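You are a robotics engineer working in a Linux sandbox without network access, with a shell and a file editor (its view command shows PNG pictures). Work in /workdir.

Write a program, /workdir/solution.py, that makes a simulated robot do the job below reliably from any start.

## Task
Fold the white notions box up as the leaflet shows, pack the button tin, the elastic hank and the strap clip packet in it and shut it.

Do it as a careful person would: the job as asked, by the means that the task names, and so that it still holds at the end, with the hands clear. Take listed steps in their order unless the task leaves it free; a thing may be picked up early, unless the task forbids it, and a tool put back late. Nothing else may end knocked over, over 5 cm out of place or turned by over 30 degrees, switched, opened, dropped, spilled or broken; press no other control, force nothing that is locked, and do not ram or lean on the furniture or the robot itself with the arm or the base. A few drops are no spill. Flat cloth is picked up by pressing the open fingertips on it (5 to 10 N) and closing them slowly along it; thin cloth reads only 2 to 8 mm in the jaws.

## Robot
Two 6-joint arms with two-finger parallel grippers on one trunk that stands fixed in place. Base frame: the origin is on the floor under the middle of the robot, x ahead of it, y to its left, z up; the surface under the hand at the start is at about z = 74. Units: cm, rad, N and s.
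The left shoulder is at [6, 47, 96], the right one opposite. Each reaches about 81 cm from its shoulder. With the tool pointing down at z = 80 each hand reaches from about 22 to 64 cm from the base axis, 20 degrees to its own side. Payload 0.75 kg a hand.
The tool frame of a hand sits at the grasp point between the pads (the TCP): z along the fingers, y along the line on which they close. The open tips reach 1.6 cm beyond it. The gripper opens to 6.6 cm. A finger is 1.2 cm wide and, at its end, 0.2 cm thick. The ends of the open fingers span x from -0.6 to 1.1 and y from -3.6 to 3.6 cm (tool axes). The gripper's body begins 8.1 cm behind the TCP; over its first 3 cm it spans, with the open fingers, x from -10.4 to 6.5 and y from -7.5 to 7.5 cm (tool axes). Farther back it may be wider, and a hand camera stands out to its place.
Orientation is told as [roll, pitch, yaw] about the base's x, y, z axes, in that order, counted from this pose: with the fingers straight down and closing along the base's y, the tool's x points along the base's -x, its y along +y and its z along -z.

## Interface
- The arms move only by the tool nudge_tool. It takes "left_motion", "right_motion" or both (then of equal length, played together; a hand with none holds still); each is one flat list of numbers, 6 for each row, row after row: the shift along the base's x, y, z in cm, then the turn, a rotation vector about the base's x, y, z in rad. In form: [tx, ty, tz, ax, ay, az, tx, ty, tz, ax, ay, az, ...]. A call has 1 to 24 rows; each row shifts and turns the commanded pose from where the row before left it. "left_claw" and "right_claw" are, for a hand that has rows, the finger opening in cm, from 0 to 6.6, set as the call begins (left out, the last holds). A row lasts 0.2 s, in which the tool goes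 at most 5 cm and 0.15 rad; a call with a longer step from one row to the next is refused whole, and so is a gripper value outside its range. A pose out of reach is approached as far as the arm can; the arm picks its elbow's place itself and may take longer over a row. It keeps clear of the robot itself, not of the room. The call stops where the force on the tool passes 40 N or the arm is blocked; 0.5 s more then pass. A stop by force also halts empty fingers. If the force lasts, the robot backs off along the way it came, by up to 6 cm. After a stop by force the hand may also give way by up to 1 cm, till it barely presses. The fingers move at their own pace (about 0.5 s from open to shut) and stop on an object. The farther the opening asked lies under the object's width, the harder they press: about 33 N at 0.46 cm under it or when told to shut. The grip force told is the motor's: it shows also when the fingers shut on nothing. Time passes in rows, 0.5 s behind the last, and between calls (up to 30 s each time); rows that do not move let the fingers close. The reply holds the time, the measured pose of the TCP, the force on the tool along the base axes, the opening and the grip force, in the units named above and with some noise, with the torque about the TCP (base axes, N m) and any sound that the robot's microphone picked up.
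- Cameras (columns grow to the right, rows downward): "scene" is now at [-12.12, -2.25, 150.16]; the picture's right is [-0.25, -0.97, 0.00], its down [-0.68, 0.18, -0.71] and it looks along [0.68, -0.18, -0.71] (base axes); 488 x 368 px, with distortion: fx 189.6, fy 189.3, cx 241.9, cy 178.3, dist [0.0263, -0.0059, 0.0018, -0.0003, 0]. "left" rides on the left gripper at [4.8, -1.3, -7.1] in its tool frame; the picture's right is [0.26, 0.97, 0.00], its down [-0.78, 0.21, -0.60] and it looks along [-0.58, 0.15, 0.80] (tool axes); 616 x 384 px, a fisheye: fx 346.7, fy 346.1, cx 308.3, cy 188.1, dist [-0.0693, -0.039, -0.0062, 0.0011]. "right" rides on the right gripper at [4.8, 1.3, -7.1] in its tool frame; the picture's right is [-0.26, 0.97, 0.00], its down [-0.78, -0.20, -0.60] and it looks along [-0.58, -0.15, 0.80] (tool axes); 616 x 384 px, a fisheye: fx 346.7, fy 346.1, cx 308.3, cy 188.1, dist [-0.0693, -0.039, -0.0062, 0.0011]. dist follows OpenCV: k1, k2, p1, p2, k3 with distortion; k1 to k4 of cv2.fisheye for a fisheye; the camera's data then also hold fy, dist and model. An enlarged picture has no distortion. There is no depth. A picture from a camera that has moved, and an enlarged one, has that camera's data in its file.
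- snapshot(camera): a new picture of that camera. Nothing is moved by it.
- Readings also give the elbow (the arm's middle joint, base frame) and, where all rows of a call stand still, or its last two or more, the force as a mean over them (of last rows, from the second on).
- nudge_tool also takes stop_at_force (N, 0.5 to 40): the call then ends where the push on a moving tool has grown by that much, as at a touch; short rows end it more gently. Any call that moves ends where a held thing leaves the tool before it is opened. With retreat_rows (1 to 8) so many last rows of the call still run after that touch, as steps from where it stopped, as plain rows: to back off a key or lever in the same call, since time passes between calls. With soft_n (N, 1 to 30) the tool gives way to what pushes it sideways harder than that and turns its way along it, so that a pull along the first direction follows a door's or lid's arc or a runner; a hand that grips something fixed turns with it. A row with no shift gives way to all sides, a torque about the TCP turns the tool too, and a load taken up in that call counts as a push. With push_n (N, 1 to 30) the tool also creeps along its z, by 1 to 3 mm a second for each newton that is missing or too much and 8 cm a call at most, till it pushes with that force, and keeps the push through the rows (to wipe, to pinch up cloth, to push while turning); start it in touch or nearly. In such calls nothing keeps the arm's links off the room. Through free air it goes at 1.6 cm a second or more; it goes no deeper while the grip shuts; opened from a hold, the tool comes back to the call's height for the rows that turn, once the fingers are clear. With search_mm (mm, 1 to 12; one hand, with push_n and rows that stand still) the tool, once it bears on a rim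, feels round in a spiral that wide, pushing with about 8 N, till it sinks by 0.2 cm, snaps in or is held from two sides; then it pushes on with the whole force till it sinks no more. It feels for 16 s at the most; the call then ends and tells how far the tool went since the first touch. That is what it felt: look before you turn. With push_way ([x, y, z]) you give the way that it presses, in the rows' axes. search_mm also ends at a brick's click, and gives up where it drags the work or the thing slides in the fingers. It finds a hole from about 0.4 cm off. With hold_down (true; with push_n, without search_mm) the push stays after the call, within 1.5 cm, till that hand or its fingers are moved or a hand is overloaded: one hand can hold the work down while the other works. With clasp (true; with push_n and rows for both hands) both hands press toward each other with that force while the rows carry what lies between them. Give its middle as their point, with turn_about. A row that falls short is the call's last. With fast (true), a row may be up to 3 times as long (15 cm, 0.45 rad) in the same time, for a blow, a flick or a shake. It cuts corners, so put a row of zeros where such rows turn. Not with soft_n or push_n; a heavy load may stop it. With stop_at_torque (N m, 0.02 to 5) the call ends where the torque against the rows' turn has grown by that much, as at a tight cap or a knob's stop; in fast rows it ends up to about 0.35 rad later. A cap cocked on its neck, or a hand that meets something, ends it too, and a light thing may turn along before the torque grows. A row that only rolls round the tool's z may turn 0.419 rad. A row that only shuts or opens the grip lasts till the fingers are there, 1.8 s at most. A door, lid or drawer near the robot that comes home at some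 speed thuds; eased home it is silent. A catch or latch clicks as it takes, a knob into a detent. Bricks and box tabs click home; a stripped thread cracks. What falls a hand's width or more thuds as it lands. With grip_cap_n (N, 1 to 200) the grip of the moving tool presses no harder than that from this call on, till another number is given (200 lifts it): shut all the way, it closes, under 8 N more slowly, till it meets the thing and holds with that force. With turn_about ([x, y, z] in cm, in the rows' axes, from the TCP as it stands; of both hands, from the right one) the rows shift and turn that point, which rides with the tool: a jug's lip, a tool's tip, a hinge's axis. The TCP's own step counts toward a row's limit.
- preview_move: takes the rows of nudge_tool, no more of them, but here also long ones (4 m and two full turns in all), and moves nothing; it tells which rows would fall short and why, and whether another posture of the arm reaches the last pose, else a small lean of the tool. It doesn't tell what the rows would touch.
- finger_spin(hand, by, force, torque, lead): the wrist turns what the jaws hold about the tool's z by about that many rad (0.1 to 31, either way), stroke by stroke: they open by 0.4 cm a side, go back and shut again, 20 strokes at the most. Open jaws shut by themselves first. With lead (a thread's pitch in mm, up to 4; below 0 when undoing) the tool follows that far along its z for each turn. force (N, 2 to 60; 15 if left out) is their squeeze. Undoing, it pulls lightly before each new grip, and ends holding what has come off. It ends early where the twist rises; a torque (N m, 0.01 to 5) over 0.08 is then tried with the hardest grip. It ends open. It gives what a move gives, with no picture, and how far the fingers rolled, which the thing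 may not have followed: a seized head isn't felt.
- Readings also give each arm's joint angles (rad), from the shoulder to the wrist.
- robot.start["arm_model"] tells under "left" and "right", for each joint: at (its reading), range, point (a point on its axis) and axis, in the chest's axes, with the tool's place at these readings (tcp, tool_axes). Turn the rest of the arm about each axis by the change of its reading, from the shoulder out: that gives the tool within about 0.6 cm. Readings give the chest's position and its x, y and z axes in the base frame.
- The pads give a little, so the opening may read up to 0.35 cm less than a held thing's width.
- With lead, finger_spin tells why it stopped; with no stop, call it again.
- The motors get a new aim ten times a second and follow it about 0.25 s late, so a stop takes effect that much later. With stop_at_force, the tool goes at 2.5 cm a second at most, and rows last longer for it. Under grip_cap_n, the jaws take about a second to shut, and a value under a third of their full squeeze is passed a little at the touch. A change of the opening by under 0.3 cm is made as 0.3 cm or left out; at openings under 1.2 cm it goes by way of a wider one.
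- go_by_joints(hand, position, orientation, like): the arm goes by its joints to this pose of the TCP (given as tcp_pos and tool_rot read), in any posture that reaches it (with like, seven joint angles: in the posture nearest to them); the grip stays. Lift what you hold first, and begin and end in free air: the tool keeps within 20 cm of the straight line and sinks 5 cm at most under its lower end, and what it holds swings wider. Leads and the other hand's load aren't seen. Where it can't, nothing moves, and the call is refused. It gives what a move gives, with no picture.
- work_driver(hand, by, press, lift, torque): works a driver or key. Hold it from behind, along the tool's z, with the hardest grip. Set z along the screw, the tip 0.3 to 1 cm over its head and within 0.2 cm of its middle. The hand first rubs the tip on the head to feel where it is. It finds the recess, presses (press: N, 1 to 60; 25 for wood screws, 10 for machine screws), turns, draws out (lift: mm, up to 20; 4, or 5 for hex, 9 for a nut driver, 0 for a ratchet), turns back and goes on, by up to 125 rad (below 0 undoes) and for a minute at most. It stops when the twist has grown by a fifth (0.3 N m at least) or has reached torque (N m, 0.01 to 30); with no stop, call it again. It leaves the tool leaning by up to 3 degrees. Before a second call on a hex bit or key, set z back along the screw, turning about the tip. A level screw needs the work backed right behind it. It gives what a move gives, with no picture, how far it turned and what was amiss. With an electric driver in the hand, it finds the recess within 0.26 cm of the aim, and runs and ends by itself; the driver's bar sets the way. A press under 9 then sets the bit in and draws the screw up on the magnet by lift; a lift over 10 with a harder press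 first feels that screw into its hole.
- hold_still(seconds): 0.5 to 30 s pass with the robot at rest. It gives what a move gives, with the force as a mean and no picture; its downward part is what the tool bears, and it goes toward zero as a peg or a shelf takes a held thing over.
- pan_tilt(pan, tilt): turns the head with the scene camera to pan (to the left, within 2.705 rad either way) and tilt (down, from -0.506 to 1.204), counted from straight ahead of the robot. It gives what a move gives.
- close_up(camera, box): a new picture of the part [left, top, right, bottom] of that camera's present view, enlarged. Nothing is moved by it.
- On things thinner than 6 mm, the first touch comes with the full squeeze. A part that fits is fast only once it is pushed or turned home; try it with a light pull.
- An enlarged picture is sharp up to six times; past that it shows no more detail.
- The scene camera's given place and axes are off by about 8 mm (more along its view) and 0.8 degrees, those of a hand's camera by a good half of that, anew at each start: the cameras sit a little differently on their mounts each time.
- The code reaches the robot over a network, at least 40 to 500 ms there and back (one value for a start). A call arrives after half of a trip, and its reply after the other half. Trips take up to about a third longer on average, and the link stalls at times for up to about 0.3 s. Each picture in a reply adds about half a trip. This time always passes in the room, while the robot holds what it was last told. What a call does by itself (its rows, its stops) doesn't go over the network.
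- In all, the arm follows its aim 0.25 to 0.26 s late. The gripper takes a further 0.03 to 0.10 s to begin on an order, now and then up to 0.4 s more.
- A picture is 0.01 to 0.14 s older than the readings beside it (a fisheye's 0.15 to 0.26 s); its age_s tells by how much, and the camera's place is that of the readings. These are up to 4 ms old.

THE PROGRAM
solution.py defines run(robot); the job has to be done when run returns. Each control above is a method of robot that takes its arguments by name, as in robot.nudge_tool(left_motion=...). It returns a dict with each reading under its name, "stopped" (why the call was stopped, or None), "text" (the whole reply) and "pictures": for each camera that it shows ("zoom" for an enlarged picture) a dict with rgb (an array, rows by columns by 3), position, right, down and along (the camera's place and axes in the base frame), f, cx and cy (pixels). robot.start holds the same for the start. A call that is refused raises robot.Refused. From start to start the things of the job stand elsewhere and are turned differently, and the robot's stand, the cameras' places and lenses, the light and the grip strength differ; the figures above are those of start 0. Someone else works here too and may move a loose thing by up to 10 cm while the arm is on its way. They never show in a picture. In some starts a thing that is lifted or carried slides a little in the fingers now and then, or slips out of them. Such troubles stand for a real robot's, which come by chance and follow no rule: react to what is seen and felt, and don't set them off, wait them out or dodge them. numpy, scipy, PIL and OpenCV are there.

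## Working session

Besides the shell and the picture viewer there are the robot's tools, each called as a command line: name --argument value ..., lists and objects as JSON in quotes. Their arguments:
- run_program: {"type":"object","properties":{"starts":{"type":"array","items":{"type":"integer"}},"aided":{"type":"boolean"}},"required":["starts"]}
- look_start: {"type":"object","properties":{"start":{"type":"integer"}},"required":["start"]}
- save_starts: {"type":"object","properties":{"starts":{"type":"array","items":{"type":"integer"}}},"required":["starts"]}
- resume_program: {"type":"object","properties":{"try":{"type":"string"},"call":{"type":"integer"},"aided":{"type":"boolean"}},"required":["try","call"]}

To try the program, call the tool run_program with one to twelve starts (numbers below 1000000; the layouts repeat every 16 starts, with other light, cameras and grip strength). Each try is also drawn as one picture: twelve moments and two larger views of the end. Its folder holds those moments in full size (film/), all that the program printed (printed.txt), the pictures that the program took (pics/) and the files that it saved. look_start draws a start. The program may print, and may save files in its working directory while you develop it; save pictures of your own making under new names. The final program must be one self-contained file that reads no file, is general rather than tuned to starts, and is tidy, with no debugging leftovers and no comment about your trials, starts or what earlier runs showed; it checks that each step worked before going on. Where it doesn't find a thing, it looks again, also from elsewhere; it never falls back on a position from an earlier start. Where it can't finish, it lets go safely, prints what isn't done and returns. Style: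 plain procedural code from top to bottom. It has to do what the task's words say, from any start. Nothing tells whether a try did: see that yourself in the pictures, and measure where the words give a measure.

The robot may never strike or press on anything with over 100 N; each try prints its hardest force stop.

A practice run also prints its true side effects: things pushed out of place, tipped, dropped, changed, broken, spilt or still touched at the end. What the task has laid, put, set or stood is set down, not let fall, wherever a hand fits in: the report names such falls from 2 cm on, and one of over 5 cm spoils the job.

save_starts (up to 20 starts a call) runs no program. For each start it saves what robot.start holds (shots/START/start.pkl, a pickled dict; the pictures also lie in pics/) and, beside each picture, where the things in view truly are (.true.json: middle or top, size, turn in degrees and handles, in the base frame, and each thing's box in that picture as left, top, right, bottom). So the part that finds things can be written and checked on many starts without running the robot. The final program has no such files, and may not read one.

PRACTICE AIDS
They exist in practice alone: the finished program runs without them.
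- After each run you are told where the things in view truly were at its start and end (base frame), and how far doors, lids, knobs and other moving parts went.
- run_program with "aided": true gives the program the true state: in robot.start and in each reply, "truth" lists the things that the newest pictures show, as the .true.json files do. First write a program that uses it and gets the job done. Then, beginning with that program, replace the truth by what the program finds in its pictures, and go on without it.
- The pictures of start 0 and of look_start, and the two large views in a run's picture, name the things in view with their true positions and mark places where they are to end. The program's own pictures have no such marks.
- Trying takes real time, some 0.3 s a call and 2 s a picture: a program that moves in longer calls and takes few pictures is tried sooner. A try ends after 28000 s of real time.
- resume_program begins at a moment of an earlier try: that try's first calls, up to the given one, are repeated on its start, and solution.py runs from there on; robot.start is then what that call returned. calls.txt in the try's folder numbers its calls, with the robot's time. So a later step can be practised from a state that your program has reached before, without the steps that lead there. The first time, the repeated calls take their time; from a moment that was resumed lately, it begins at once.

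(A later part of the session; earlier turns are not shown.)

```bash
cd /workdir && cat src/f_crease.py src/g_ears.py src/h_front.py
```

```text
# ---------------------------------------------------------------- holding the card down

PRESS = 20.0


def on_panel(name, point, angles=None):
    """Where a point of the flat blank, given with its height over the card's middle, is, or is at other fold angles."""
    folds = np.radians([(angles or {}).get(n, fold(n)) for n in NAMES])
    Rs, ts = panel_frames(S.x[PLACE], folds)
    return Rs[NAMES.index(name)] @ np.asarray(point, float) + ts[NAMES.index(name)]


def hold_down(hand, spot, height=0.45, lean=0.7):
    """Press the shut fingertips on a spot of the box, leaning clear of the other hand, which then lets go."""
    if S.holder == hand:
        if spot == S.spot:
            return
        let_up()
    pose = box_pose([*spot, height], [0, -lean * SIGN[hand], -1], [0, 1, 0])
    go(hand, raised(pose, 1.5), 0.0)
    settle(hand, raised(pose, 1.5), 0.3)
    glide(hand, [pose], 0.7)
    glide(hand, [pose] * 4, push=-PRESS * UP)
    if S.holder:
        let_up()
    S.holder, S.spot = hand, spot


def keep_holding():
    """Make sure that the box is held, and bring the press back, which a stop of the other hand takes away."""
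    if np.linalg.norm(in_box(tip_now(S.holder))[:2] - S.spot) > 3.0 or not lies_at(WORK_PLACE, 3.0):
        raise Trouble('the box has been moved')
    if not S.arm[S.holder].push.any():
        glide(S.holder, [pose_aimed(S.holder)] * 4, push=-PRESS * UP)


def let_up():
    hand, S.holder = S.holder, None
    glide(hand, [pose_aimed(hand)] * 3 + [raised(pose_aimed(hand), 3.0)], 1.5, push=0)
    in_free_air(hand)
    park(hand)


# ---------------------------------------------------------------- folding a panel up

KEPT = 0.6


def crease_job(hand, name, at, reach, closing, pitch=0.0, base=0.0):
    """The hand meets the crease at this point, closing this way and pitched so; the edge lies that far out.

    The front wall has the inner wall standing off it at an angle; its own length is then the base.
    """
    return SimpleNamespace(hand=hand, name=name, at=np.array(at), reach=reach, closing=closing, pitch=pitch, base=base)


def section(job):
    """Where the hand meets a crease, on the table, and the level way out across it."""
    return at_box([*job.at, 0]), box_axes() @ np.r_[PANELS[job.name][2], 0.0]


def ray(angle):
    return np.array([np.cos(np.radians(angle)), np.sin(np.radians(angle))])


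def slope(job, angle):
    """How steeply the card stands at its edge when it is pushed to this angle of the crease."""
    bent = fold('wall top') + fold('inner wall') + np.clip(2.5 * (angle - fold(job.name)), 0, 18)
    return angle + bent * (job.base > 0)


def on_face(job, angle, from_edge=0.0):
    """A point on the card's outer face in the section across its crease: outwards, and up from the table."""
    steep = slope(job, angle)
    return np.array([0, HALF]) + job.base * ray(angle) + (job.reach - from_edge) * ray(steep) + HALF * ray(steep - 90)


def finger_corner(job, width=OPEN):
    """The corner of the outer finger's pad that is lowest, or else nearest to the card, in the tool frame."""
    (cx, cy), (ox, oy) = job.closing, PANELS[job.name][2]
    corner = np.sign(job.pitch or cx * oy - cy * ox)
    return np.array([TIP[0] - 0.5 * corner, np.sign(cx * ox + cy * oy) * width / 2, TIP[2]])


def finger_pose(job, place, roll=-8.0, width=OPEN):
    """The pose with the outer fingertip at a place of the section and the hand rolled inwards about the crease."""
    point, out = section(job)
    R = tool_axes(-UP, box_axes() @ np.r_[job.closing, 0.0]) @ turn([0, np.radians(job.pitch), 0])
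    R = turn(np.cross(out, UP) * np.radians(roll)) @ R
    return point + place[0] * out + place[1] * UP - R @ finger_corner(job, width), R


def finger_place(job):
    """Where in the section the outer fingertip is."""
    point, out = section(job)
    off = tip_now(job.hand, finger_corner(job, opening(job.hand))) - point
    return np.array([off @ out, off[2]])


def come_down(hand, pose):
    """Bring the open hand from over a pose to just above it."""
    glide(hand, [raised(pose, max(1.0, pose_aimed(hand)[0][2] - pose[0][2])), raised(pose, 1.0)], 1.5, OPEN)
    in_free_air(hand)
    settle(hand, raised(pose, 1.0))


def pinch_edge_up(job):
    """Pinch a flat panel's edge against a fingertip that is pressed on the card, and roll the hand to lift it."""
    hand, span, across = job.hand, OPEN - 0.5, abs(np.dot(job.closing, PANELS[job.name][2]))
    inner = np.array([job.reach - across * span, 2 * HALF])

    def pose(roll, width):
        return finger_pose(job, inner + across * width * ray(roll), roll, width)

    come_down(hand, pose(-2.6, OPEN))
    glide(hand, [pose(-2.6, OPEN)], 0.6)
    stopped = glide(hand, [pose(-2.6, OPEN)] * 3, push=-18 * UP)
    trace(job, 'down')
    stopped = stopped or glide(hand, [pose(-2.6, span)] * 2 + [pose(roll, span) for roll in (-2.2, -1.8)], 1.0,
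                               span - 0.8, grip_cap_n=10)
    trace(job, 'touched')
    span = opening(hand)
    inner[0] = finger_place(job)[0] - across * span
    press = 18 + np.clip(22 - S.reading[hand + '_force'][2], 0, 14)
    stopped = stopped or glide(hand, [pose(-1.5, span)] * 3, push=-press * UP)
    trace(job, f'press {press}')
    stopped = stopped or glide(hand, [pose(roll, span) for roll in (-1, 0, 1)], 1.0, span - 1.4, grip_cap_n=17)
    trace(job, 'pinched')
    for part in np.array_split(np.arange(3, 28, 3), 3 if D.peek else 1):
        stopped = stopped or glide(hand, [pose(roll, span - roll / 60) for roll in part], 3.0)
        trace(job, f'roll {part[-1]}')
    glide(hand, [pose_aimed(hand)], 3.0, push=0)
    glide(hand, [raised(pose_aimed(hand), 0.2)], 3.0, OPEN)
    glide(hand, [raised(pose(10, OPEN), 1.0), raised(pose(-8, OPEN), 6.5)], 2.0)
    in_free_air(hand)


def play(job, steps):
    """Play steps of the section, each a place of the outer fingertip, its push and the hand's roll."""
    out = section(job)[1]
    return follow(job.hand, [(finger_pose(job, place, roll), force[0] * out + force[1] * UP) for place, force, roll in steps])


def meet_edge(job, place, force, roll):
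    """Come down outside the card's edge and push against it."""
    hand, outside, down = job.hand, place + [0.6, 0], np.array([0, -5.0 * (place[1] < 0.1)])
    come_down(hand, finger_pose(job, outside, roll))
    return play(job, [(outside + [0, 0.5], 0 * down, roll)] + [(outside, down, roll)] * 2
                + [(outside + t * (place - outside), down + t * force, roll) for t in (0.3, 0.6, 1, 1)])


def leave_edge(job):
    outside = finger_place(job) + [1.5, 0]
    glide(job.hand, [finger_pose(job, outside), finger_pose(job, [outside[0], max(6.5, outside[1] + 3)])], 1.5, push=0)
    in_free_air(job.hand)


def lift_step(job, angle):
    force = min(angle * 1.8, 25) / job.reach * ray(angle + 90) - 12 * ray(angle)
    return on_face(job, angle), force, min(angle / 2 - 6, 15)


def lift_edge(job):
    """Push a fingertip hard against a flat panel's cut edge and take it up by friction till the crease breaks."""
    stopped = meet_edge(job, *lift_step(job, 0))
    trace(job, 'at edge')
    for part in np.array_split(np.r_[0, 1, 2, np.arange(4, 53, 4)], 4 if D.peek else 1):
        stopped = stopped or play(job, [lift_step(job, angle) for angle in part])
        trace(job, f'to {part[-1]} {on_face(job, part[-1])}')
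    leave_edge(job)


def sweep_step(job, angle, start):
    """The step for a panel that stood at the start angle and is now at this one.

    The pad first takes the panel's edge along by friction; the fingertip then gets under the panel's face.
    """
    steep, edge = slope(job, angle), on_face(job, angle)
    under = np.interp(steep, [45, 80], [min(1.1, on_face(job, start)[1]), 1.1])
    share = np.interp(steep, [70, 90], [0, 1])
    place = (1 - share) * (edge - [0, under]) + share * on_face(job, angle, 1.1)
    lever = edge + share * (place - edge)
    torque = np.clip(angle - start, 0, 18 + 0.07 * angle)
    force = torque / (lever @ lever) * np.array([-lever[1], lever[0]]) - np.interp(steep, [20, 80], [8, 1]) * unit(lever)
    return place, force, np.interp(angle, [30, 70], [-8, -22 if job.base else -8])


def sweep(job, goal):
    """Fold a panel to the goal with the outer finger, keep it there till the crease has set, and let it go."""
    start = fold(job.name)
    stopped = meet_edge(job, *sweep_step(job, start, start))
    trace(job, 'at edge')
    angles = np.linspace(start, goal, int((goal - start) * (job.base + job.reach) / 25) + 2)[1:]
    for part in (np.array_split(angles, 5) if D.peek else [angles]):
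        stopped = stopped or play(job, [sweep_step(job, angle, start) for angle in part])
        trace(job, f'to {part[-1]:.0f} {sweep_step(job, part[-1], start)[0]}')
    if not stopped:
        note(S.robot.hold_still(seconds=12))
        trace(job, 'held', True)
        play(job, [sweep_step(job, angle, angle) for angle in np.linspace(goal, KEPT * goal - 15, 8)])
    leave_edge(job)


def inspect(hand, poses, guesses):
    """See some folds, which should be near one of the guesses, from the first of these poses that shows them."""
    loosen(0.5, 2.0)
    for pose in poses:
        glide(hand, [pose], 2.0, OPEN)
        in_free_air(hand)
        fit = look(hand, guesses)
        if fit and all(shows(fit, name) for name in guesses[0]):
            return
    raise Trouble(f'the {" and ".join(guesses[0])} is not to be seen')


def look_at_crease(job, *angles):
    views = (([0.5, 6.5], -8), ([3.0, 10.0], 8), ([5.0, 9.0], -16), ([0.0, 14.0], -12), ([-2.0, 9.0], 4))
    inspect(job.hand, [finger_pose(job, *view) for view in views], [{job.name: angle} for angle in angles])


def skewed(job):
    """The job with the jaws turned aside so far that the wrist has room to roll them about the crease."""
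    jobs = [SimpleNamespace(**dict(vars(job), closing=unit(np.add(job.closing, (0, skew))))) for skew in (0, 0.2, 0.35)]
    return easiest(job.hand, jobs, lambda j: [finger_pose(j, [j.reach, max(0, roll / 10)], roll) for roll in range(-8, 28, 5)], 0.18)


def crease(job, least, goal):
    """Fold a panel so far beyond upright that it springs back to no less than the least angle."""
    job = skewed(job)
    go(job.hand, finger_pose(job, [0.5, 6.5]), OPEN)
    look_at_crease(job, fold(job.name))
    for _ in range(9):
        start = fold(job.name)
        if start >= least:
            return
        keep_holding()
        if on_face(job, start)[1] < 0.45:
            pinch_edge_up(job)
            look_at_crease(job, 12, 0, 25)
        else:
            sweep(job, goal)
            for ear in (name for name in NAMES if PANELS[name][0] == job.name and fold(name) < 30):
                expect(ear, -12, 12)
            look_at_crease(job, KEPT * goal, start, 70, 50, 30, 110)
            if 60 < fold(job.name) < least:
                goal += (least + 3 - fold(job.name)) / KEPT
    raise Trouble(f'the {job.name} does not stay folded')


SIDES = [crease_job('left', name, (x, 4), 4.2, (-1, 0), 16) for name, x in (('near side', -8.15), ('far side', 8.15))]


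def fold_sides():
    hold_down('right', (0, -4))
    for job, goal in zip(SIDES, (146, 157)):
        crease(job, 86, goal)




# ---------------------------------------------------------------- the ears

FORK = 0.9


def ear_pose(hand, name, angle, lead=0.0):
    """The pose with an ear, which stands at this angle, between the fingertips."""
    side, end = np.sign(PANELS[name][1])
    tip = on_panel(name, [9.9 * side, 12.0 * end, lead], {name: angle})
    turned = np.radians(min(5 + 0.8 * angle, 125))
    free_end = box_axes() @ [-side * np.sin(turned), end * np.cos(turned), 0]
    fingers = leaning(hand, tip, 9)[:, 2]
    return tip_pose(tip, tool_axes(fingers, np.cross(fingers, free_end)))


def turn_ear(hand, name, goal):
    """Take an ear loosely between the fingers and turn it inwards, low down, so that its wall doesn't give way."""
    start = fold(name)
    pose = ear_pose(hand, name, start)
    go(hand, raised(pose, 3.6), 3.0, 6.5)
    settle(hand, raised(pose, 3.6), 0.25)
    stopped = glide(hand, [pose], 1.0)
    stopped = stopped or glide(hand, [ear_pose(hand, name, angle, 0.2) for angle in np.linspace(start, goal, 24)], 2.0, FORK)
    if not stopped:
        note(S.robot.hold_still(seconds=12))
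        peek(tag='held')
        glide(hand, [ear_pose(hand, name, angle) for angle in np.linspace(goal, KEPT * goal, 10)], 2.0, 1.8)
    rise(hand, 6.5)


def look_at_ear(hand, name, *angles):
    across = box_axes() @ [*np.sign(PANELS[name][1]) * [-1, 1], 0]
    p, R = ear_pose(hand, name, angles[0])
    poses = [(p + aside * across + height * UP, R) for aside, height in ((2.5, 5), (4.5, 8), (-1, 11))]
    go(hand, poses[0], OPEN, 6.5)
    inspect(hand, poses, [{name: angle} for angle in angles])


def fold_ear(hand, name, least=81, goal=149):
    look_at_ear(hand, name, fold(name))
    for _ in range(5):
        start = fold(name)
        if start >= least:
            return
        keep_holding()
        turn_ear(hand, name, goal)
        expect(PANELS[name][0], 84, 5)
        look_at_ear(hand, name, 85, start, 60, 35, 105)
        if 60 < fold(name) < least:
            goal = min(165, goal + (least + 4 - fold(name)) / KEPT)
    raise Trouble(f'the {name} does not stay folded')


def fold_ears():
    for hand, holder, spot, end in (('left', 'right', (0, -4), 'front'), ('right', 'left', (0, 4), 'back')):
        hold_down(holder, spot)
        for side in ('near', 'far'):
            fold_ear(hand, f'{side} {end} ear')


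def set_sides_upright():
    """Turning the ears lets the side walls sag outwards; push them back until the ears rest on the floor."""
    hold_down('right', (0, -4))
    for job in SIDES:
        go(job.hand, finger_pose(job, [0.5, 6.5]), OPEN)
        look_at_crease(job, fold(job.name))
        for goal in (97, 101):
            if fold(job.name) < 86:
                keep_holding()
                sweep(job, goal)
                look_at_crease(job, 89)
        if fold(job.name) < 80:
            raise Trouble(f'the {job.name} does not stand upright')


# ---------------------------------------------------------------- the front wall

FRONT = ('front wall', 'wall top', 'inner wall')
FRONT_LIFT = crease_job('left', 'wall top', (0, 12.95), 4.65, (0, 1))
FRONT_SWEEP = crease_job('left', 'front wall', (0, 8.65), 4.65, (0, 1), base=4.3)


def look_at_front(*guesses):
    poses = [finger_pose(FRONT_SWEEP, place, roll) for place, roll in (([7, 10], -12), ([10, 12], -25), ([4, 15], -10))]
    go('left', poses[0], OPEN, 10.0)
    inspect('left', poses, [dict(zip(FRONT, angles)) for angles in guesses])


def roll_pose(angles, width, gap=0.0):
    """The pose with the inner fingertip on the inner wall's outer face, for these angles of the three creases."""
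    point = on_panel('inner wall', [0, 16.5, -HALF - gap], dict(zip(FRONT, angles)))
    lean = np.radians(np.interp(sum(angles), [200, 260], [20, 0]))
    R = box_axes() @ tool_axes([0, -np.sin(lean), -np.cos(lean)], [0, 1, 0])
    corner = np.array([TIP[0], -width / 2 - np.interp(sum(angles), [150, 200], [0.2, 0]), TIP[2]])
    return point - R @ corner, R


def astride(width, height):
    """The pose with the outer finger against the upright front wall."""
    return box_pose([0, 8.75 - width / 2, height], -UP, [0, 1, 0])


def roll_over():
    """Push the inner wall over the ears with one finger, get the other behind the front wall, and shut them."""
    start = np.array([fold(name) for name in FRONT])
    pose = roll_pose(start, 4.4, 0.8)
    glide('left', [raised(pose, 4.0)], 2.0, 4.4)
    in_free_air('left')
    settle('left', raised(pose, 4.0), 0.25)
    upright = np.array([90, min(90, start[1] + 14), start[2] + 7])
    way = np.vstack([np.linspace(start, upright, 10), np.linspace(upright, [90, 90, max(28, upright[2])], 14)])
    glide('left', [pose], 1.0)
    glide('left', [roll_pose(angles, 4.4) for angles in way], 1.0)
    glide('left', [astride(3.5, height) for height in (3.4, 2.8, 2.3)], 1.0, 3.5, -9 * UP)
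    glide('left', [astride(2.6, height) for height in (1.8, 1.3, 0.9)], 1.0, 2.6, -6 * UP)
    glide('left', [astride(2.6, 0.55)] * 3, 1.0, push=0)
    for _ in range(3):
        glide('left', [astride(1.0, 0.55)] * 10, 1.0, 0.0, grip_cap_n=200)
        show('left', f'g {S.reading["left_grasp_force"]}'); peek((0, 6, 2))
        if opening('left') < 1.1:
            return True
    return False


def seat_tabs():
    """Draw the lightly shut fingers down the double wall, so that the inner wall's tabs click into their slots."""
    clicks = S.clicks
    for cap in (10, 14, 7):
        glide('left', [pose_aimed('left')] * 3, 1.0, 1.5)
        glide('left', [astride(1.0, 2.7)], 1.0)
        glide('left', [astride(1.0, 2.7)] * 6, 1.0, 0.0, grip_cap_n=cap)
        glide('left', [astride(1.0, 2.7)] * 2 + [astride(1.0, 1.6)], 0.25, push=-(10 + cap) * UP)
        show('left', f'g {S.reading["left_grasp_force"]}'); peek((0, 6, 2))
        glide('left', [pose_now('left')] * 3, 1.0, push=0)
        if S.clicks >= clicks + 2:
            break
    return S.clicks > clicks


def fold_front():
    hold_down('right', (0, -4))
    look_at_front(tuple(fold(name) for name in FRONT))
    for _ in range(9):
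        start = tuple(fold(name) for name in FRONT)
        keep_holding()
        if on_face(FRONT_SWEEP, start[0])[1] < 0.45:
            lift_edge(FRONT_LIFT)
            look_at_front((0, 18, 0), (0, 0, 0), (12, 0, 0), (0, 0, 22))
        elif start[0] < 35:
            sweep(FRONT_SWEEP, 92)
            look_at_front((50, 18, 0), (30, 40, 0), start)
        else:
            clicks = S.clicks
            if roll_over():
                seat_tabs()
            glide('left', [pose_aimed('left')] * 3, 1.0, 3.0)
            rise('left', 9.0)
            if S.clicks > clicks:
                for name, angle in zip(FRONT, (89.5, 82, 98)):
                    expect(name, angle, 1)
                return let_up()
            look_at_front((50, 55, 55), (50, 55, 30), start)
    raise Trouble('the tabs of the front wall do not click home')
```

```bash
cd /workdir && cat src/i_items.py src/j_lid.py src/k_run.py; cat dev/dbg.py dev/full.py dev/tail.py; cat mk.sh sum.py last.sh
```

```text
# ---------------------------------------------------------------- seeing the three things

COMPASS = np.array([ray(angle) for angle in range(0, 360, 15)])
TOPS = np.array([(x, y, TABLE + 1.0) for x in np.arange(18.0, 68.0) for y in np.arange(-62.0, 62.0)])


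def slab(length, width, height):
    return np.array(block((-length / 2, 0, length / 2), (-width / 2, width / 2), (0, height)))


def thing(name, body, patch, tint, spot):
    """A thing to pack: its shape, that of its coloured part, tests of log colours for that, and its spot in the box."""
    return SimpleNamespace(name=name, body=body, patch=patch, tint=np.array(tint), spot=spot,
                           width=np.ptp(body[:, 1]), round=len(body) > 12, place=None)


DRUM = np.array([(*2.5 * way, z) for way in COMPASS for z in (0.0, 2.1)])
TIN = thing('button tin', DRUM, DRUM, [(1.0, -1.3, 0.3, -0.2)], (3.7, -3.5))
HANK = thing('elastic hank', slab(7.8, 4.0, 1.8), slab(3.05, 3.95, 1.8), [(0.3, 0.7, -1.0, -0.26), (-1.0, 1.0, 0.0, 0.22)], (-2.2, 3.2))
PACKET = thing('strap clip packet', slab(6.2, 4.2, 2.0), slab(6.2, 4.2, 2.0), [(-1.0, 0.0, 1.0, -0.24)], (-3.1, -3.7))
THINGS = (TIN, HANK, PACKET)


def level_at(point):
    """The height of what a thing lies on there: the table, or the card that lies on it."""
    spot = in_box([*point[:2], TABLE])[None, :2]
    lying = [name for name in NAMES if all(abs(fold(n)) < 15 for n in ancestors(name))]
    return TABLE + 2 * HALF * any(inside(spot, PANELS[name][3])[0] for name in lying)


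def laid(points, place, level=None):
    """Points of a thing that lies at this place (x, y and the direction of its length)."""
    return points @ turn(UP * place[2]).T + [*place[:2], level_at(place) if level is None else level]


def dark_ends(cam, light, place):
    """Whether the hank's black ends show on both sides of its band."""
    points = laid(np.array(block((-2.8, -1.2, 1.2, 2.8), (-1.0, 0.0, 1.0), (1.8,))), place)
    ends = np.median(map_coordinates(light, project(cam, points).T[::-1], order=1, mode='nearest').reshape(4, 3), axis=1)
    return min(ends[1], ends[2]) - max(ends[0], ends[3]) > 0.45


def spot_thing(picture, item):
    """The place at which a thing's outline fits a patch of its colour, and how badly; None if there is no such patch."""
    source = picture['source']
    cam = camera_of(picture, S.x, S.arm[source].slack if source in HANDS else 0.0)[0]
    logs = log_colours(picture, 0.8)
    mask = (logs @ item.tint[:, :3].T + item.tint[:, 3] > 0).all(2).astype(np.uint8)
    mask = cv2.morphologyEx(mask, cv2.MORPH_CLOSE, np.ones((5, 5), np.uint8))
    tops = TOPS[in_view(cam, TOPS, 0)]
    pixels, best = project(cam, tops), None
    for contour in cv2.findContours(mask, cv2.RETR_EXTERNAL, cv2.CHAIN_APPROX_SIMPLE)[0] if len(tops) else []:
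        reach = (contour[:, 0] @ COMPASS.T).max(0) + 0.5
        away = np.linalg.norm(pixels - (reach @ COMPASS) * 2 / len(COMPASS), axis=1)
        start = tops[away.argmin()]
        scale, level = cam['f'] / np.linalg.norm(start - cam['position']), level_at(start)
        if away.min() > 1.5 * scale or not 2.0 < 2 * reach.mean() / scale < 10.0:
            continue

        def miss(place):
            return ((project(cam, laid(item.patch, place, level)) @ COMPASS.T).max(0) - reach) / scale

        for yaw in [0.0] if item.round else np.radians([0, 45, 90, 135]):
            fit = least_squares(miss, [*start[:2], yaw], loss='soft_l1', f_scale=0.1, max_nfev=25)
            badness = np.abs(fit.fun).mean()
            if badness < (best[1] if best else 0.6) and (item is not HANK or dark_ends(cam, logs[..., 1], fit.x)):
                best = fit.x, badness
    return best


def see_thing(picture, item, within=np.inf):
    """Take a thing's place from a picture; tells whether the picture shows it, this near to its last place."""
    found = spot_thing(picture, item)
    if found is None or found[1] > 0.25:
        return False
    place = found[0]
    if item.place is not None:
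        if np.linalg.norm((place - item.place)[:2]) > within:
            return False
        place[2] = item.place[2] + (0.0 if item.round else wrap(2 * (place[2] - item.place[2])) / 2)
    item.place = place
    return True


def find_thing(item):
    """Search the table for a thing with the head camera, and if need be with the hands' cameras."""
    side = -1 if item is PACKET else 1
    near = [] if item.place is None else [(*item.place[:2], 18)]
    for x, y, half_width in near + [(42, 34 * side, 26), (40, 0, 26), (42, -34 * side, 26)]:
        if see_thing(take_close(np.array([x, y, TABLE]), half_width), item):
            return
    for hand in HANDS[::side]:
        for x, y in ((28, 36), (26, 50), (28, 14), (36, 26)):
            go(hand, (np.array([x, y * SIGN[hand], 98.0]), tool_axes(-UP, [0, 1, 0])), OPEN)
            if see_thing(take(hand), item):
                return park(hand)
        park(hand)
    raise Trouble(f'the {item.name} is not to be seen')


# ---------------------------------------------------------------- moving the three things

def grip_pose(place, pitch, lift=0.0):
    """The pose with the fingertips astride a thing at this place, or so high over the table."""
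    R = turn(UP * place[2]) @ tool_axes([np.sin(pitch), 0, -np.cos(pitch)], [0, 1, 0])
    return tip_pose(np.r_[place[:2], (TABLE + lift if lift else level_at(place)) + 0.6], R)


def view_pose(place, pitch, height):
    p, R = grip_pose(place, pitch, height)
    return p + 0.35 * height * R[:, 0], R


def carry_poses(start, goal, pitch, lift):
    return [grip_pose(start + t * (goal - start), pitch, lift) for t in (0, 0.5, 1)] + [grip_pose(goal, pitch)]


def plan_carry(item, goal, lift):
    """Choose a hand, its turn round the thing, the goal's turn and a pitch of the fingers that the arm manages well."""
    best = (0.1, None)
    for hand in HANDS:
        for yaw in item.place[2] + np.arange(0, 2 * np.pi, np.pi / (4 if item.round else 1)):
            for swing in wrap(goal[2] - yaw + np.array([0, np.pi])):
                for pitch in (0.0, 0.2, -0.2) if abs(swing) < 2.5 else ():
                    start, end = np.r_[item.place[:2], yaw], np.r_[goal[:2], yaw + swing]
                    poses = [view_pose(start, pitch, 10), grip_pose(start, pitch)] + carry_poses(start, end, pitch, lift)
                    score = ease(hand, poses) - 0.4 * abs(pitch) - 0.02 * abs(swing)
                    if score > best[0]:
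                        best = (score, (hand, yaw, yaw + swing, pitch))
    if best[1] is None:
        raise Trouble(f'the {item.name} lies out of reach')
    return best[1]


def come_over(hand, item, pitch):
    """Bring the open hand down over a thing in stages; tells whether the thing was seen to stay in its place."""
    for height, within in ((10.0, 3.0), (5.0, 0.7)):
        before = item.place.copy()
        go(hand, view_pose(before, pitch, height), OPEN, height)
        if not see_thing(take(hand), item):
            park(hand)
            find_thing(item)
            return False
        if np.linalg.norm((item.place - before) * [1, 1, 5]) > within:
            return False
    return True


def holds(hand, item):
    return abs(opening(hand) - item.width) < 0.7


def carry(item, goal, lift):
    """One try at taking a thing to a goal, at this height over the table. The hand ends looking at where it left it."""
    hand, item.place[2], end_yaw, pitch = plan_carry(item, goal, lift)
    print('plan', item.name, hand, item.place, end_yaw, pitch)
    if not come_over(hand, item, pitch):
        return
    goal, pose = np.r_[goal[:2], end_yaw], grip_pose(item.place, pitch)
    glide(hand, [raised(pose, 2.5)], 1.5, min(OPEN, item.width + 2.0))
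    in_free_air(hand)
    settle(hand, raised(pose, 2.5))
    if not glide(hand, [pose], 0.8):
        glide(hand, [pose] * 7, 1.0, 0.0, grip_cap_n=30)
    show(hand, 'gripped')
    if holds(hand, item):
        *over, down = carry_poses(item.place, goal, pitch, lift)
        stopped = glide(hand, over, 2.0, loaded=True)
        in_free_air(hand)
        show(hand, 'over')
        take(hand)
        item.place[:2] = tip_now(hand)[:2]
        if not stopped and holds(hand, item):
            settle(hand, over[-1])
            glide(hand, [raised(down, 1.0)], 1.0, loaded=True) or glide(hand, [down] * 2, 0.4, loaded=True)
            show(hand, 'down')
            item.place = goal
    glide(hand, [pose_now(hand)] * 4, 1.0, min(OPEN, item.width + 0.8))
    rise(hand, 7.0)
    go(hand, view_pose(item.place, pitch, 10.0), OPEN, 10.0)
    picture = take(hand)
    seen = {other.name: see_thing(picture, other, np.inf if other is item else 4.0) for other in THINGS}
    titems()
    park(hand)
    if not seen[item.name]:
        find_thing(item)


def room_beside(shapes):
    """For each cell of the grid, how far it is from the nearest of these outlines."""
    return GRID * cv2.distanceTransform(1 - cover(shapes, 1e4 * UP, TABLE), cv2.DIST_L2, 5)


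def room_at(room, points):
    return room[tuple(np.clip(np.round((points[:, :2] - GRID_CORNER) / GRID).astype(int), 0, np.array(GRID_SHAPE) - 1).T)]


def clear_the_way(goal):
    """Set aside what lies where the box slides to the goal, or where the fingers work at its edges there."""
    for item in THINGS:
        for _ in range(4):
            on_way = room_beside([shape for place in np.linspace(S.x[PLACE], goal, 8) for shape in box_outlines(place)])
            room = np.minimum(on_way + 1.5, room_beside(box_outlines(goal)))
            if is_packed(item) or room_at(room, laid(item.body, item.place)).min() > 2.7:
                break
            room = np.minimum(room, room_beside([laid(other.body, other.place) for other in THINGS if other is not item]))
            spots = TOPS[(TOPS[:, 0] > 31) & (TOPS[:, 0] < 48), :2]
            shortfall = [4.0 - room_at(room, laid(item.body, np.r_[spot, item.place[2]], TABLE)).min() for spot in spots]
            cost = np.linalg.norm(spots - item.place[:2], axis=1) + 30 * np.maximum(0, shortfall)
            park(*HANDS)
            carry(item, np.r_[spots[cost.argmin()], item.place[2]], 3.2)


def spot_in_box(item):
    return np.r_[at_box([*item.spot, 0])[:2], S.x[2]]


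def is_packed(item):
    """Whether a thing lies near its spot and clear of where the wings and the flap come down."""
    points = in_box(laid(item.body, item.place))[:, :2]
    return np.abs(points).max() < 6.7 and np.linalg.norm(points.mean(0) - item.spot) < 1.0


def pack_things():
    for item in THINGS:
        find_thing(item)
    for _ in range(14):
        outside = [item for item in THINGS if not is_packed(item)]
        if not outside:
            return
        see_box()
        carry(outside[0], spot_in_box(outside[0]), 5.8)
    raise Trouble(f'the {outside[0].name} is not in the box')


# ---------------------------------------------------------------- the lid

LID_END = -29.28
TUCK_WIDTH = 4.6


def fold_wings_and_flap():
    """The wings are to slide in freely; the flap is left springy, as its press on the front wall keeps the lid shut."""
    hold_down('left', (0, -14), lean=0.85)
    crease(crease_job('right', 'near wing', (-7.7, -23), 3.45, (1, 0)), 91, 155)
    crease(crease_job('right', 'far wing', (7.7, -23), 3.45, (1, 0)), 91, 150)
    crease(crease_job('right', 'flap', (0, LID_END), 3.32, (0, 1)), 58, 112)
    park('right')
    let_up()


def lid_angles(steep):
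    """How the two creases share the lid's turn from the table; the back wall's gives way first."""
    wall = min(90.0, max(0.6 * steep, steep - 8))
    return {'back wall': wall, 'lid': steep - wall}


def tilted(lean):
    """Tool axes with the fingers leaning by this many degrees from straight down towards the front wall."""
    return box_axes() @ tool_axes([0, np.sin(np.radians(lean)), -np.cos(np.radians(lean))], [0, 1, 0])


def wing_pose(angles):
    """The pose with the near wing between the fingertips."""
    lean = np.radians(np.interp(sum(angles.values()), [0, 80], [-5, 25]))
    R = box_axes() @ tool_axes([0, -np.sin(lean), -np.cos(lean)], [1, 0, 0])
    return tip_pose(on_panel('near wing', [-9.5, -19.5, 0], angles), R)


def raise_back_wall(goal):
    """Lift the lid by a wing, near its crease, so that the back wall is what folds."""
    start = {name: fold(name) for name in ('back wall', 'lid')}
    pose = wing_pose(start)
    go('right', raised(pose, 3.0), 3.0)
    settle('right', raised(pose, 3.0), 0.25)
    glide('right', [pose], 1.0)
    glide('right', [pose] * 6, 1.0, 0.0, grip_cap_n=8)
    show('right', 'pinched'); peek((0, -8, 7), 26)
    way = [(wing_pose(lid_angles(steep)), min(steep / 8, 2.6) * box_axes() @ np.r_[0, ray(90 - steep)])
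           for steep in np.linspace(sum(start.values()), goal, 24)]
    stopped = follow('right', way)
    show('right', 'up'); peek((0, -8, 7), 26)
    if not stopped:
        note(S.robot.hold_still(seconds=12))
        glide('right', [wing_pose({'back wall': steep, 'lid': 0}) for steep in np.linspace(goal, 0.5 * goal, 12)], 2.0, push=0)
    show('right', 'down'); peek((0, -8, 7), 26)
    glide('right', [pose_aimed('right')] * 3, 1.0, 3.0, 0)
    shift('right', box_axes() @ [0, 3, 6], 2.0)
    in_free_air('right')


def push_pose(angles, gap=0.2, back=0.0):
    """The pose with the shut fingertips on the lid's outer face."""
    steep = sum(angles.values())
    from_end = np.interp(steep, [50, 110, 135, 155], [4.0, 8.5, 8.5, 8.0]) - back
    return tip_pose(on_panel('lid', [0, LID_END + from_end, -HALF - gap], angles), tilted(np.interp(steep, [34, 85], [82, 45])))


def swing_lid(goal):
    """Get the right fingertips under the lid and push it over, until the wings are inside the side walls."""
    start = {name: fold(name) for name in ('back wall', 'lid')}
    go('right', push_pose(start, 1.5, 6.5), 0.0, 22.0)
    glide('right', [push_pose(start, 1.2)], 1.5)
    show('right', 'under'); peek((0, -8, 7), 26)
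    way = [(push_pose(lid_angles(steep)), 2.5 * box_axes() @ np.r_[0, ray(90 - steep)])
           for steep in np.linspace(sum(start.values()), goal, 48)]
    for k in range(0, 48, 12):
        stopped = follow('right', way[k:k + 12])
        show('right', 'swing'); peek((0, -4, 7), 26)
    return stopped


def tuck_pose(steep, from_end, tilt=24.0, width=TUCK_WIDTH):
    """The pose with one fingertip on the lid and the other, by the jaws' tilt against the lid, before the flap."""
    R = tilted(180 - steep - tilt)
    return on_panel('lid', [0, LID_END + from_end, -HALF], lid_angles(steep)) - R @ (TIP - [0, width / 2, 0]), R


def back_pose(gap):
    """The pose with the back of the shut fingers against the top of the back wall."""
    return tip_pose(at_box([0, -9.3 - gap, 2.2]), tilted(14))


def tuck_flap(steep):
    """The left hand takes the lid over and pushes the flap in against the right, which backs the box; then down."""
    forward = box_axes() @ [0, 1, 0]
    go('left', raised(tuck_pose(steep, 2.0), 2.0), TUCK_WIDTH, 16.0)
    settle('left', raised(tuck_pose(steep, 2.0), 2.0), 0.25)
    glide('left', [tuck_pose(steep, 2.0), tuck_pose(steep + 3, 2.0)], 0.7, push=-2 * UP)
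    show('left', 'on lid'); peek((0, 0, 5), 20)
    shift('right', 2 * UP - 4 * forward, 1.5, push=0)
    glide('right', [raised(back_pose(3.5), 6.0), back_pose(2.0)], 2.0)
    in_free_air('right')
    glide('left', [tuck_pose(163, 2.2)], 0.5)
    glide('right', [back_pose(0.0)], 0.5)
    show('right', 'backed'); peek((0, 0, 5), 20)
    way = line_path('left', [tuck_pose(163, 4.7)] * 3, 0.25)
    press = np.interp(np.linspace(0, 1, len(way)), [0.4, 0.85], [0, 9])[:, None] * forward
    drive({'left': way, 'right': line_path('right', [back_pose(0.0)], 1.0)}, pushes={'left': -press - 3 * UP, 'right': press})
    show('left', 'tucked'); show('right', 'tucked'); peek((0, 0, 5), 20)
    glide('left', [tuck_pose(172.5, 4.7)] * 2, 0.3)
    show('left', 'down'); peek((0, 0, 5), 20)
    for width, tilt, force in ((5.3, 20, 5), (6.0, 17, 0), (OPEN, 13, 0)):
        drive({'left': line_path('left', [tuck_pose(172.5, 4.7, tilt, width)] * 2, 1.0),
               'right': line_path('right', [back_pose(0.0)], 1.0)},
              {'left': width}, {'left': -force * forward - 3 * UP, 'right': force * forward})
        show('left', 'open'); peek((0, 0, 5), 20)
    shift('right', 2 * UP - 5 * forward, 1.5)
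    glide('left', [tuck_pose(180, 4.7, -8, OPEN)], 0.4)
    glide('left', [tuck_pose(180, 4.7, -8, OPEN)] * 6, push=-12 * UP)
    show('left', 'flush'); peek((0, 0, 5), 20)
    glide('left', [pose_aimed('left')] * 3, push=0)


def see_lid(*guesses):
    """See how the back wall and the lid stand, near one of the guesses; gives the lid's turn from the table."""
    for half_width in (26, 18, 34):
        loosen(0.5, 2.0)
        if look((at_box([0, -6, 6]), half_width), [dict(zip(('back wall', 'lid'), guess)) for guess in guesses]):
            return fold('back wall') + fold('lid')
    raise Trouble('the lid is not to be seen')


def shut_lid():
    park(*HANDS)
    for _ in range(6):
        steep = see_lid((0, 0), (35, 0), (60, 58), (75, 65), (88, 82), (88, 92))
        if steep > 175:
            return
        if steep < 25:
            hold_down('left', FREE_SPOT)
            raise_back_wall(85)
            rise('right', 22.0)
            if see_lid((35, 0), (0, 0), (50, 0)) < 25:
                continue
        hold_down('left', (0, 8.45), 4.7, 1.0)
        swing_lid(153)
        S.holder = None
        glide('left', [pose_aimed('left')] * 3, push=0)
        shift('left', box_axes() @ [0, 6, 4], 1.5)
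        in_free_air('left')
        if abs(see_lid((90, 62), (60, 58)) - 153) < 12:
            tuck_flap(153)
        park(*HANDS)
    raise Trouble('the lid does not stay shut')


# ---------------------------------------------------------------- the job

STEPS = (('fold the side walls up', fold_sides), ('turn the ears in', fold_ears),
         ('set the side walls upright', set_sides_upright), ('fold and lock the front wall', fold_front),
         ('fold the wings and the flap', fold_wings_and_flap), ('pack the three things', pack_things),
         ('shut the lid', shut_lid))


def let_go():
    """Take all pressure off the box and get both hands clear of it."""
    S.holder = None
    for hand in HANDS:
        glide(hand, [pose_now(hand)] * 3, 1.0, push=0)
        glide(hand, [pose_now(hand)] * 3, 1.0, min(OPEN, opening(hand) + 1.0))
    park(*HANDS)


def work_at(step):
    """Do a step. Where it fails, let go, find the box anew, bring it back to its place and go on from what is seen."""
    for _ in range(2):
        try:
            return step()
        except Trouble as trouble:
            print('Again:', trouble)
            let_go()
            loosen(0.5, 3.0)
            if find_box() and step is not shut_lid:
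                slide_box()
    step()


def run(robot):
    S.robot = robot
    note(robot.start)
    reset_belief()
    S.arm = {hand: load_arm(hand) for hand in HANDS}
    for hand in HANDS:
        start_from_here(hand)
    left = list(STEPS)
    try:
        get_ready()
        slide_box()
        while left:
            work_at(left[0][1])
            left.pop(0)
    except (Trouble, robot.Refused) as trouble:
        print(f'Stopped, as {trouble}. Not done: {", ".join(name for name, _ in left)}.')
        let_go()


import pickle, time, builtins, traceback
_log=open('log.txt','w')
def print(*a,**k):
    builtins.print(*a,**k,file=_log); _log.flush()
np.set_printoptions(precision=2, suppress=True, linewidth=200)
TN={'far side':'left side','near side':'right side','far front ear':'left front ear','near front ear':'right front ear','far back ear':'left back ear','near back ear':'right back ear','far wing':'left lid wing','near wing':'right lid wing','flap':'lid flap'}
D=SimpleNamespace(truth={},fresh=set(),n=0,calls=0)
_note=note
def note(r):
    D.calls+=1
    if r.get('truth') and r.get('pictures'):
        D.fresh=set()
        for t in r['truth']:
            n=t['name'].replace('white notions box','B'); D.truth[n]=t; D.fresh.add(n)
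    if r.get('stopped'): print('   STOP',r['stopped'][:100],'@',' '.join(f'{f.name}:{f.lineno}' for f in traceback.extract_stack()[-7:-2] if f.name not in ('drive','glide','follow','play','f','work_at','run')))
    for l in r.get('text','').split('\n'):
        if l and not l.startswith(('stops so far','left_','right_','time_s','chest','head','left joints','right joints')) and l!='taken' and 'times; it has' not in l and not r.get('stopped'): print('   TEXT',l[:200])
    return _note(r)
def tfold(n):
    t=D.truth.get('B '+TN.get(n,n)); return t['now'] if t else 0.0
def tplace():
    t=D.truth['B']; return np.array([t['centre'][0],t['centre'][1],wrap(np.radians(t['yaw']-180))])
def ab(n): return ''.join(w[0] for w in n.split()).upper() if ' ' in n else n
AB={n:ab(n) for n in NAMES}; AB['far wing']='fwing'; AB['near wing']='nwing'
def tstr(): return ' '.join(f"{AB[n]}={tfold(n):.0f}{'' if 'B '+TN.get(n,n) in D.fresh else '?'}" for n in NAMES[1:] if abs(tfold(n))>1.5)
def angles(tag=''):
    if 'B' not in D.truth: return
    t=D.truth['B']
    print(f'[{D.calls-1}]',tag,tstr(),'| box',t['centre'][:2],round(np.degrees(tplace()[2])),t['tilt'] or '')
def use_truth(doubt=1.0):
    for n in NAMES[1:]:
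        if abs(tfold(n))>1 or abs(fold(n))>1: expect(n,tfold(n),doubt if 'B '+TN.get(n,n) in D.fresh else 6)
def show(h,tag='',pt=TIP):
    p,R=pose_now(h); a=pose_aimed(h)
    print(f"[{D.calls-1}] {tag} {h} tip",in_box(p+R@pt),'off',(p+R@pt-a[0]-a[1]@pt)@box_axes(),'F',np.array(S.reading[h+'_force']).round(0),'w',opening(h))
def overlay(fit,name=None):
    im=fit.picture['rgb'][:,:,::-1].copy()
    if fit.count:
        for u,g in zip(fit.at,fit.good): cv2.circle(im,tuple(u.round().astype(int)),1,(0,0,255) if g else (255,128,0),-1)
    D.n+=1; cv2.imwrite(f'ov_{D.calls-1:03d}_{name or fit.picture["source"]}.jpg',im)
def report(fit,tag=''):
    overlay(fit)
    if fit.count: print(f'[{D.calls-1}] fit',tag,fit.picture['source'],f'share {fit.share:.2f} n {fit.count} sur {fit.surprise:.1f} place',fit.x[:2],f'{np.degrees(fit.x[2]):.1f}',' '.join(f"{AB[n]}={np.degrees(fit.x[FOLDS][k]):.0f}" for k,n in enumerate(NAMES) if abs(fit.x[FOLDS][k])>.03 and (D.only is None or AB[n] in D.only)))
    else: print('fit failed',tag)
def peek(pt=(0,0,2),half=14,tag=''):
    p=take_close(at_box(pt),half); angles(tag); return p
def dlook(h,reach=12,tag=''):
    p=take(h); use_truth(); f=fit_box(p,S.x,reach); report(f,tag)
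    if f.share>.5: accept(f)
    return f
def setup(robot):
    S.robot=robot; note(robot.start); reset_belief(); S.arm={h:load_arm(h) for h in HANDS}
    for h in HANDS: start_from_here(h)
def save_state(name='state'):
    S.things=[None if t.place is None else t.place.copy() for t in THINGS]
    pickle.dump((S.x,S.cov,S.arm,{k:v for k,v in S.__dict__.items() if k not in('robot','reading','x','cov','arm')},D.truth,D.calls),open(f'{name}.pkl','wb'))
def load_state(robot,path):
    S.robot=robot; S.x,S.cov,S.arm,rest,D.truth,D.calls=pickle.load(open(path,'rb')); S.__dict__.update(rest); D.calls-=1; note(robot.start)
    if not hasattr(S,'holder'): S.holder=None
    for t,p in zip(THINGS,getattr(S,'things',[None]*3)): t.place=p
    for a in S.arm.values():
        if not hasattr(a,'push'): a.push,a.bend=np.zeros(3),np.zeros(6)
def dcalib(robot):
    setup(robot)
    travel({h:(np.array([28,36*s,100.]),tool_axes([0,0,-1],[0,1,0])) for h,s in (('left',1),('right',-1))})
    note(robot.pan_tilt(pan=0.0,tilt=0.9)); take('scene')
    S.x[PLACE]=tplace()
    f=fit_box(take_close(at_box([0,-7,0]),32),S.x,30); report(f); accept(f)
    for h,s in (('left',1),('right',-1)):
        for k,(pt,fi,cl) in enumerate((([-3,4*s-3,10],[.2,-.35*s,-1],[s,.6,0]),([-6,6*s-4,8],[.05,-.1*s,-1],[0,1,0]),([0,4*s-4,8],[.3,-.5*s,-1],[s,-.4,0]))):
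            travel({h:box_pose(pt,fi,cl)})
            p=take(h)
            if k==0: S.arm[h].mount=find_mount(h,p); print(S.arm[h].mount[0])
            f=fit_box(p,S.x,40); report(f); accept(f)
        travel({h:box_pose([-6,22*s,18],[0,0,-1],[s,.6,0])})
        print(h,np.degrees(S.x[OFFSET[h]]))

_accept=accept
def accept(fit):
    _accept(fit); report(fit)
    if 'B' in D.truth:
        angles(' true')
_best_fit=best_fit
def best_fit(picture,names=({},),tries=14):
    t=time.process_time(); x=(S.x.copy(),S.cov.copy()); f=_best_fit(picture,names,tries)
    ok=f.count and all(shows(f,n) for n in names[0])
    if f.share<.78 or not ok:
        print(f'[{D.calls-1}] POOR FIT {picture["source"]} share {f.share:.2f} n {f.count} shows {ok} t {time.process_time()-t:.1f}'); overlay(f,'poor')
    pickle.dump((picture,x,S.arm,names,{n:tfold(n) for n in NAMES[1:]},D.truth.get('B')),open(f'fit_{D.calls-1:03d}.pkl','wb'))
    return f
D.peek=False
def trace(job,tag,pk=False):
    h=job.hand; o='right' if h=='left' else 'left'; point,out=section(job); w=opening(h)
    v=tip_now(h,finger_corner(job,w)*[1,-1,1])-point
    print(f'[{D.calls-1}]',tag,'tip',finger_place(job),f'in ({v@out:.2f},{v[2]:.2f}) w {w} g {S.reading[h+"_grasp_force"]}','F',np.array(S.reading[h+'_force']).round(0),'H',np.array(S.reading[o+'_force']).round(0))
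    if pk or D.peek: take_close(section(job)[0],16); angles()
D.only=None
_tstr=tstr
def tstr(): return ' '.join(w for w in _tstr().split() if D.only is None or w.split('=')[0] in D.only)
D.P=12
RESUME=None
VERBOSE=False
def _quiet():
    global trace,show,peek
    if not VERBOSE:
        trace=lambda *a,**k: None
        show=lambda *a,**k: None
        peek=lambda *a,**k: None
def titems():
    for it in THINGS:
        t=D.truth.get(it.name)
        if t and 'B' in D.truth: print('   true',it.name,(np.array(t['centre'][:2])-tplace()[:2])@turn(UP*tplace()[2])[:2,:2],t['yaw'],t['centre'][2],t.get('tilt'),'believed',None if it.place is None else in_box([*it.place[:2],0])[:2])
def _wrap(name,fn):
    def f(*a,**k):
        save_state(name+"_%d"%(D.calls-1)); print(f'=== {name} at call {D.calls-1} t {S.reading["time_s"]:.0f}')
        r=fn(*a,**k)
        if name in('pack_things','slide_box'): titems()
        return r
    return f
STEPS=tuple((n,_wrap(f.__name__,f)) for n,f in STEPS)
slide_box=_wrap('slide_box',slide_box)
_full=run
def run(robot):
    global STEPS
    _quiet()
    if RESUME is None:
        _full(robot)
    else:
        load_state(robot,f'/workdir/runs/{RESUME[0]}/{RESUME[1]}.pkl')
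        names=['slide_box','fold_sides','fold_ears','set_sides_upright','fold_front','fold_wings_and_flap','pack_things','shut_lid']
        first=RESUME[2] if len(RESUME)>2 else RESUME[1].rsplit('_',1)[0]
        k=names.index(first)
        if k==0: slide_box()
        for n,f in STEPS[max(0,k-1):names.index(UNTIL)]: work_at(f)
    print(f'=== end at call {D.calls-1} t {S.reading["time_s"]:.0f}')
    take_close(at_box([0,0,3]),16); angles('END'); titems()
_run=run
def run(robot):
    try: _run(robot)
    except Exception: print(traceback.format_exc()[-900:])
#!/bin/bash
# mk.sh [python lines overriding RESUME/VERBOSE/UNTIL ...]
cd /workdir; (cat dev/full.py; echo "UNTIL='shut_lid'"; for l in "$@"; do echo "$l"; done) > tmp/exp.py; ./build.sh tmp/exp.py
import sys,glob,re,os
n=int(sys.argv[1]) if len(sys.argv)>1 else 1
for d in sorted(glob.glob('/workdir/runs/*'),key=lambda s:(int(os.path.basename(s).split('_')[0]),int(s.split('start')[1])))[-n:]:
    p=d+'/log.txt'
    if not os.path.exists(p): p=d+'/printed.txt'
    L=open(p).read().split('\n')
    out=[];stops=[];poor=0;last=''
    for l in L:
        m=re.match(r'=== (\w+) at call (\d+) t (\d+)',l)
        if m: out.append(f"{m[1].replace('fold_','').replace('_upright','').replace('_and_flap','').replace('_things','')}@{m[2]}"); last=m[3]
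        elif 'STOP' in l:
            m=re.search(r'([\d.]+) N',l); out.append('!'+(m[1] if m else l.split('STOP')[1].strip()[:22].replace(' ','_')))
        elif 'POOR' in l: poor+=1
        elif l.startswith(('Again','Stopped')): out.append('<<'+l[:90]+'>>')
        elif l.startswith('plan'): out.append('c'+l.split()[1][0]+l.split()[3 if l.split()[1]!='strap' else 4][0])
        elif 'TEXT' in l and 'heard' in l: out.append('{'+l.split('heard')[1].strip(': ')[:24]+'}')
        elif 'Error' in l or 'Refused' in l: out.append('ERR '+l[:200])
    end=[l for l in L if ' END ' in l]
    print(os.path.basename(d),f't={last} poor={poor}',' '.join(out)); 
    if end: print('    ',re.sub(r'\s+',' ',end[-1])[:200])
#!/bin/bash
cd /workdir; cat $(ls -d runs/*|tail -1)/log.txt | awk '/^\[[0-9]+\]  .*\| box/ {sub(/^\[[0-9]+\] */,""); printf " >> %s", $0; next} {printf "\n%s", $0}' | sed 's/  */ /g; s/\[ /[/g; s/ \]/]/g; s/\. / /g; s/\.\]/]/g' | cut -c1-${1:-200}; echo
```

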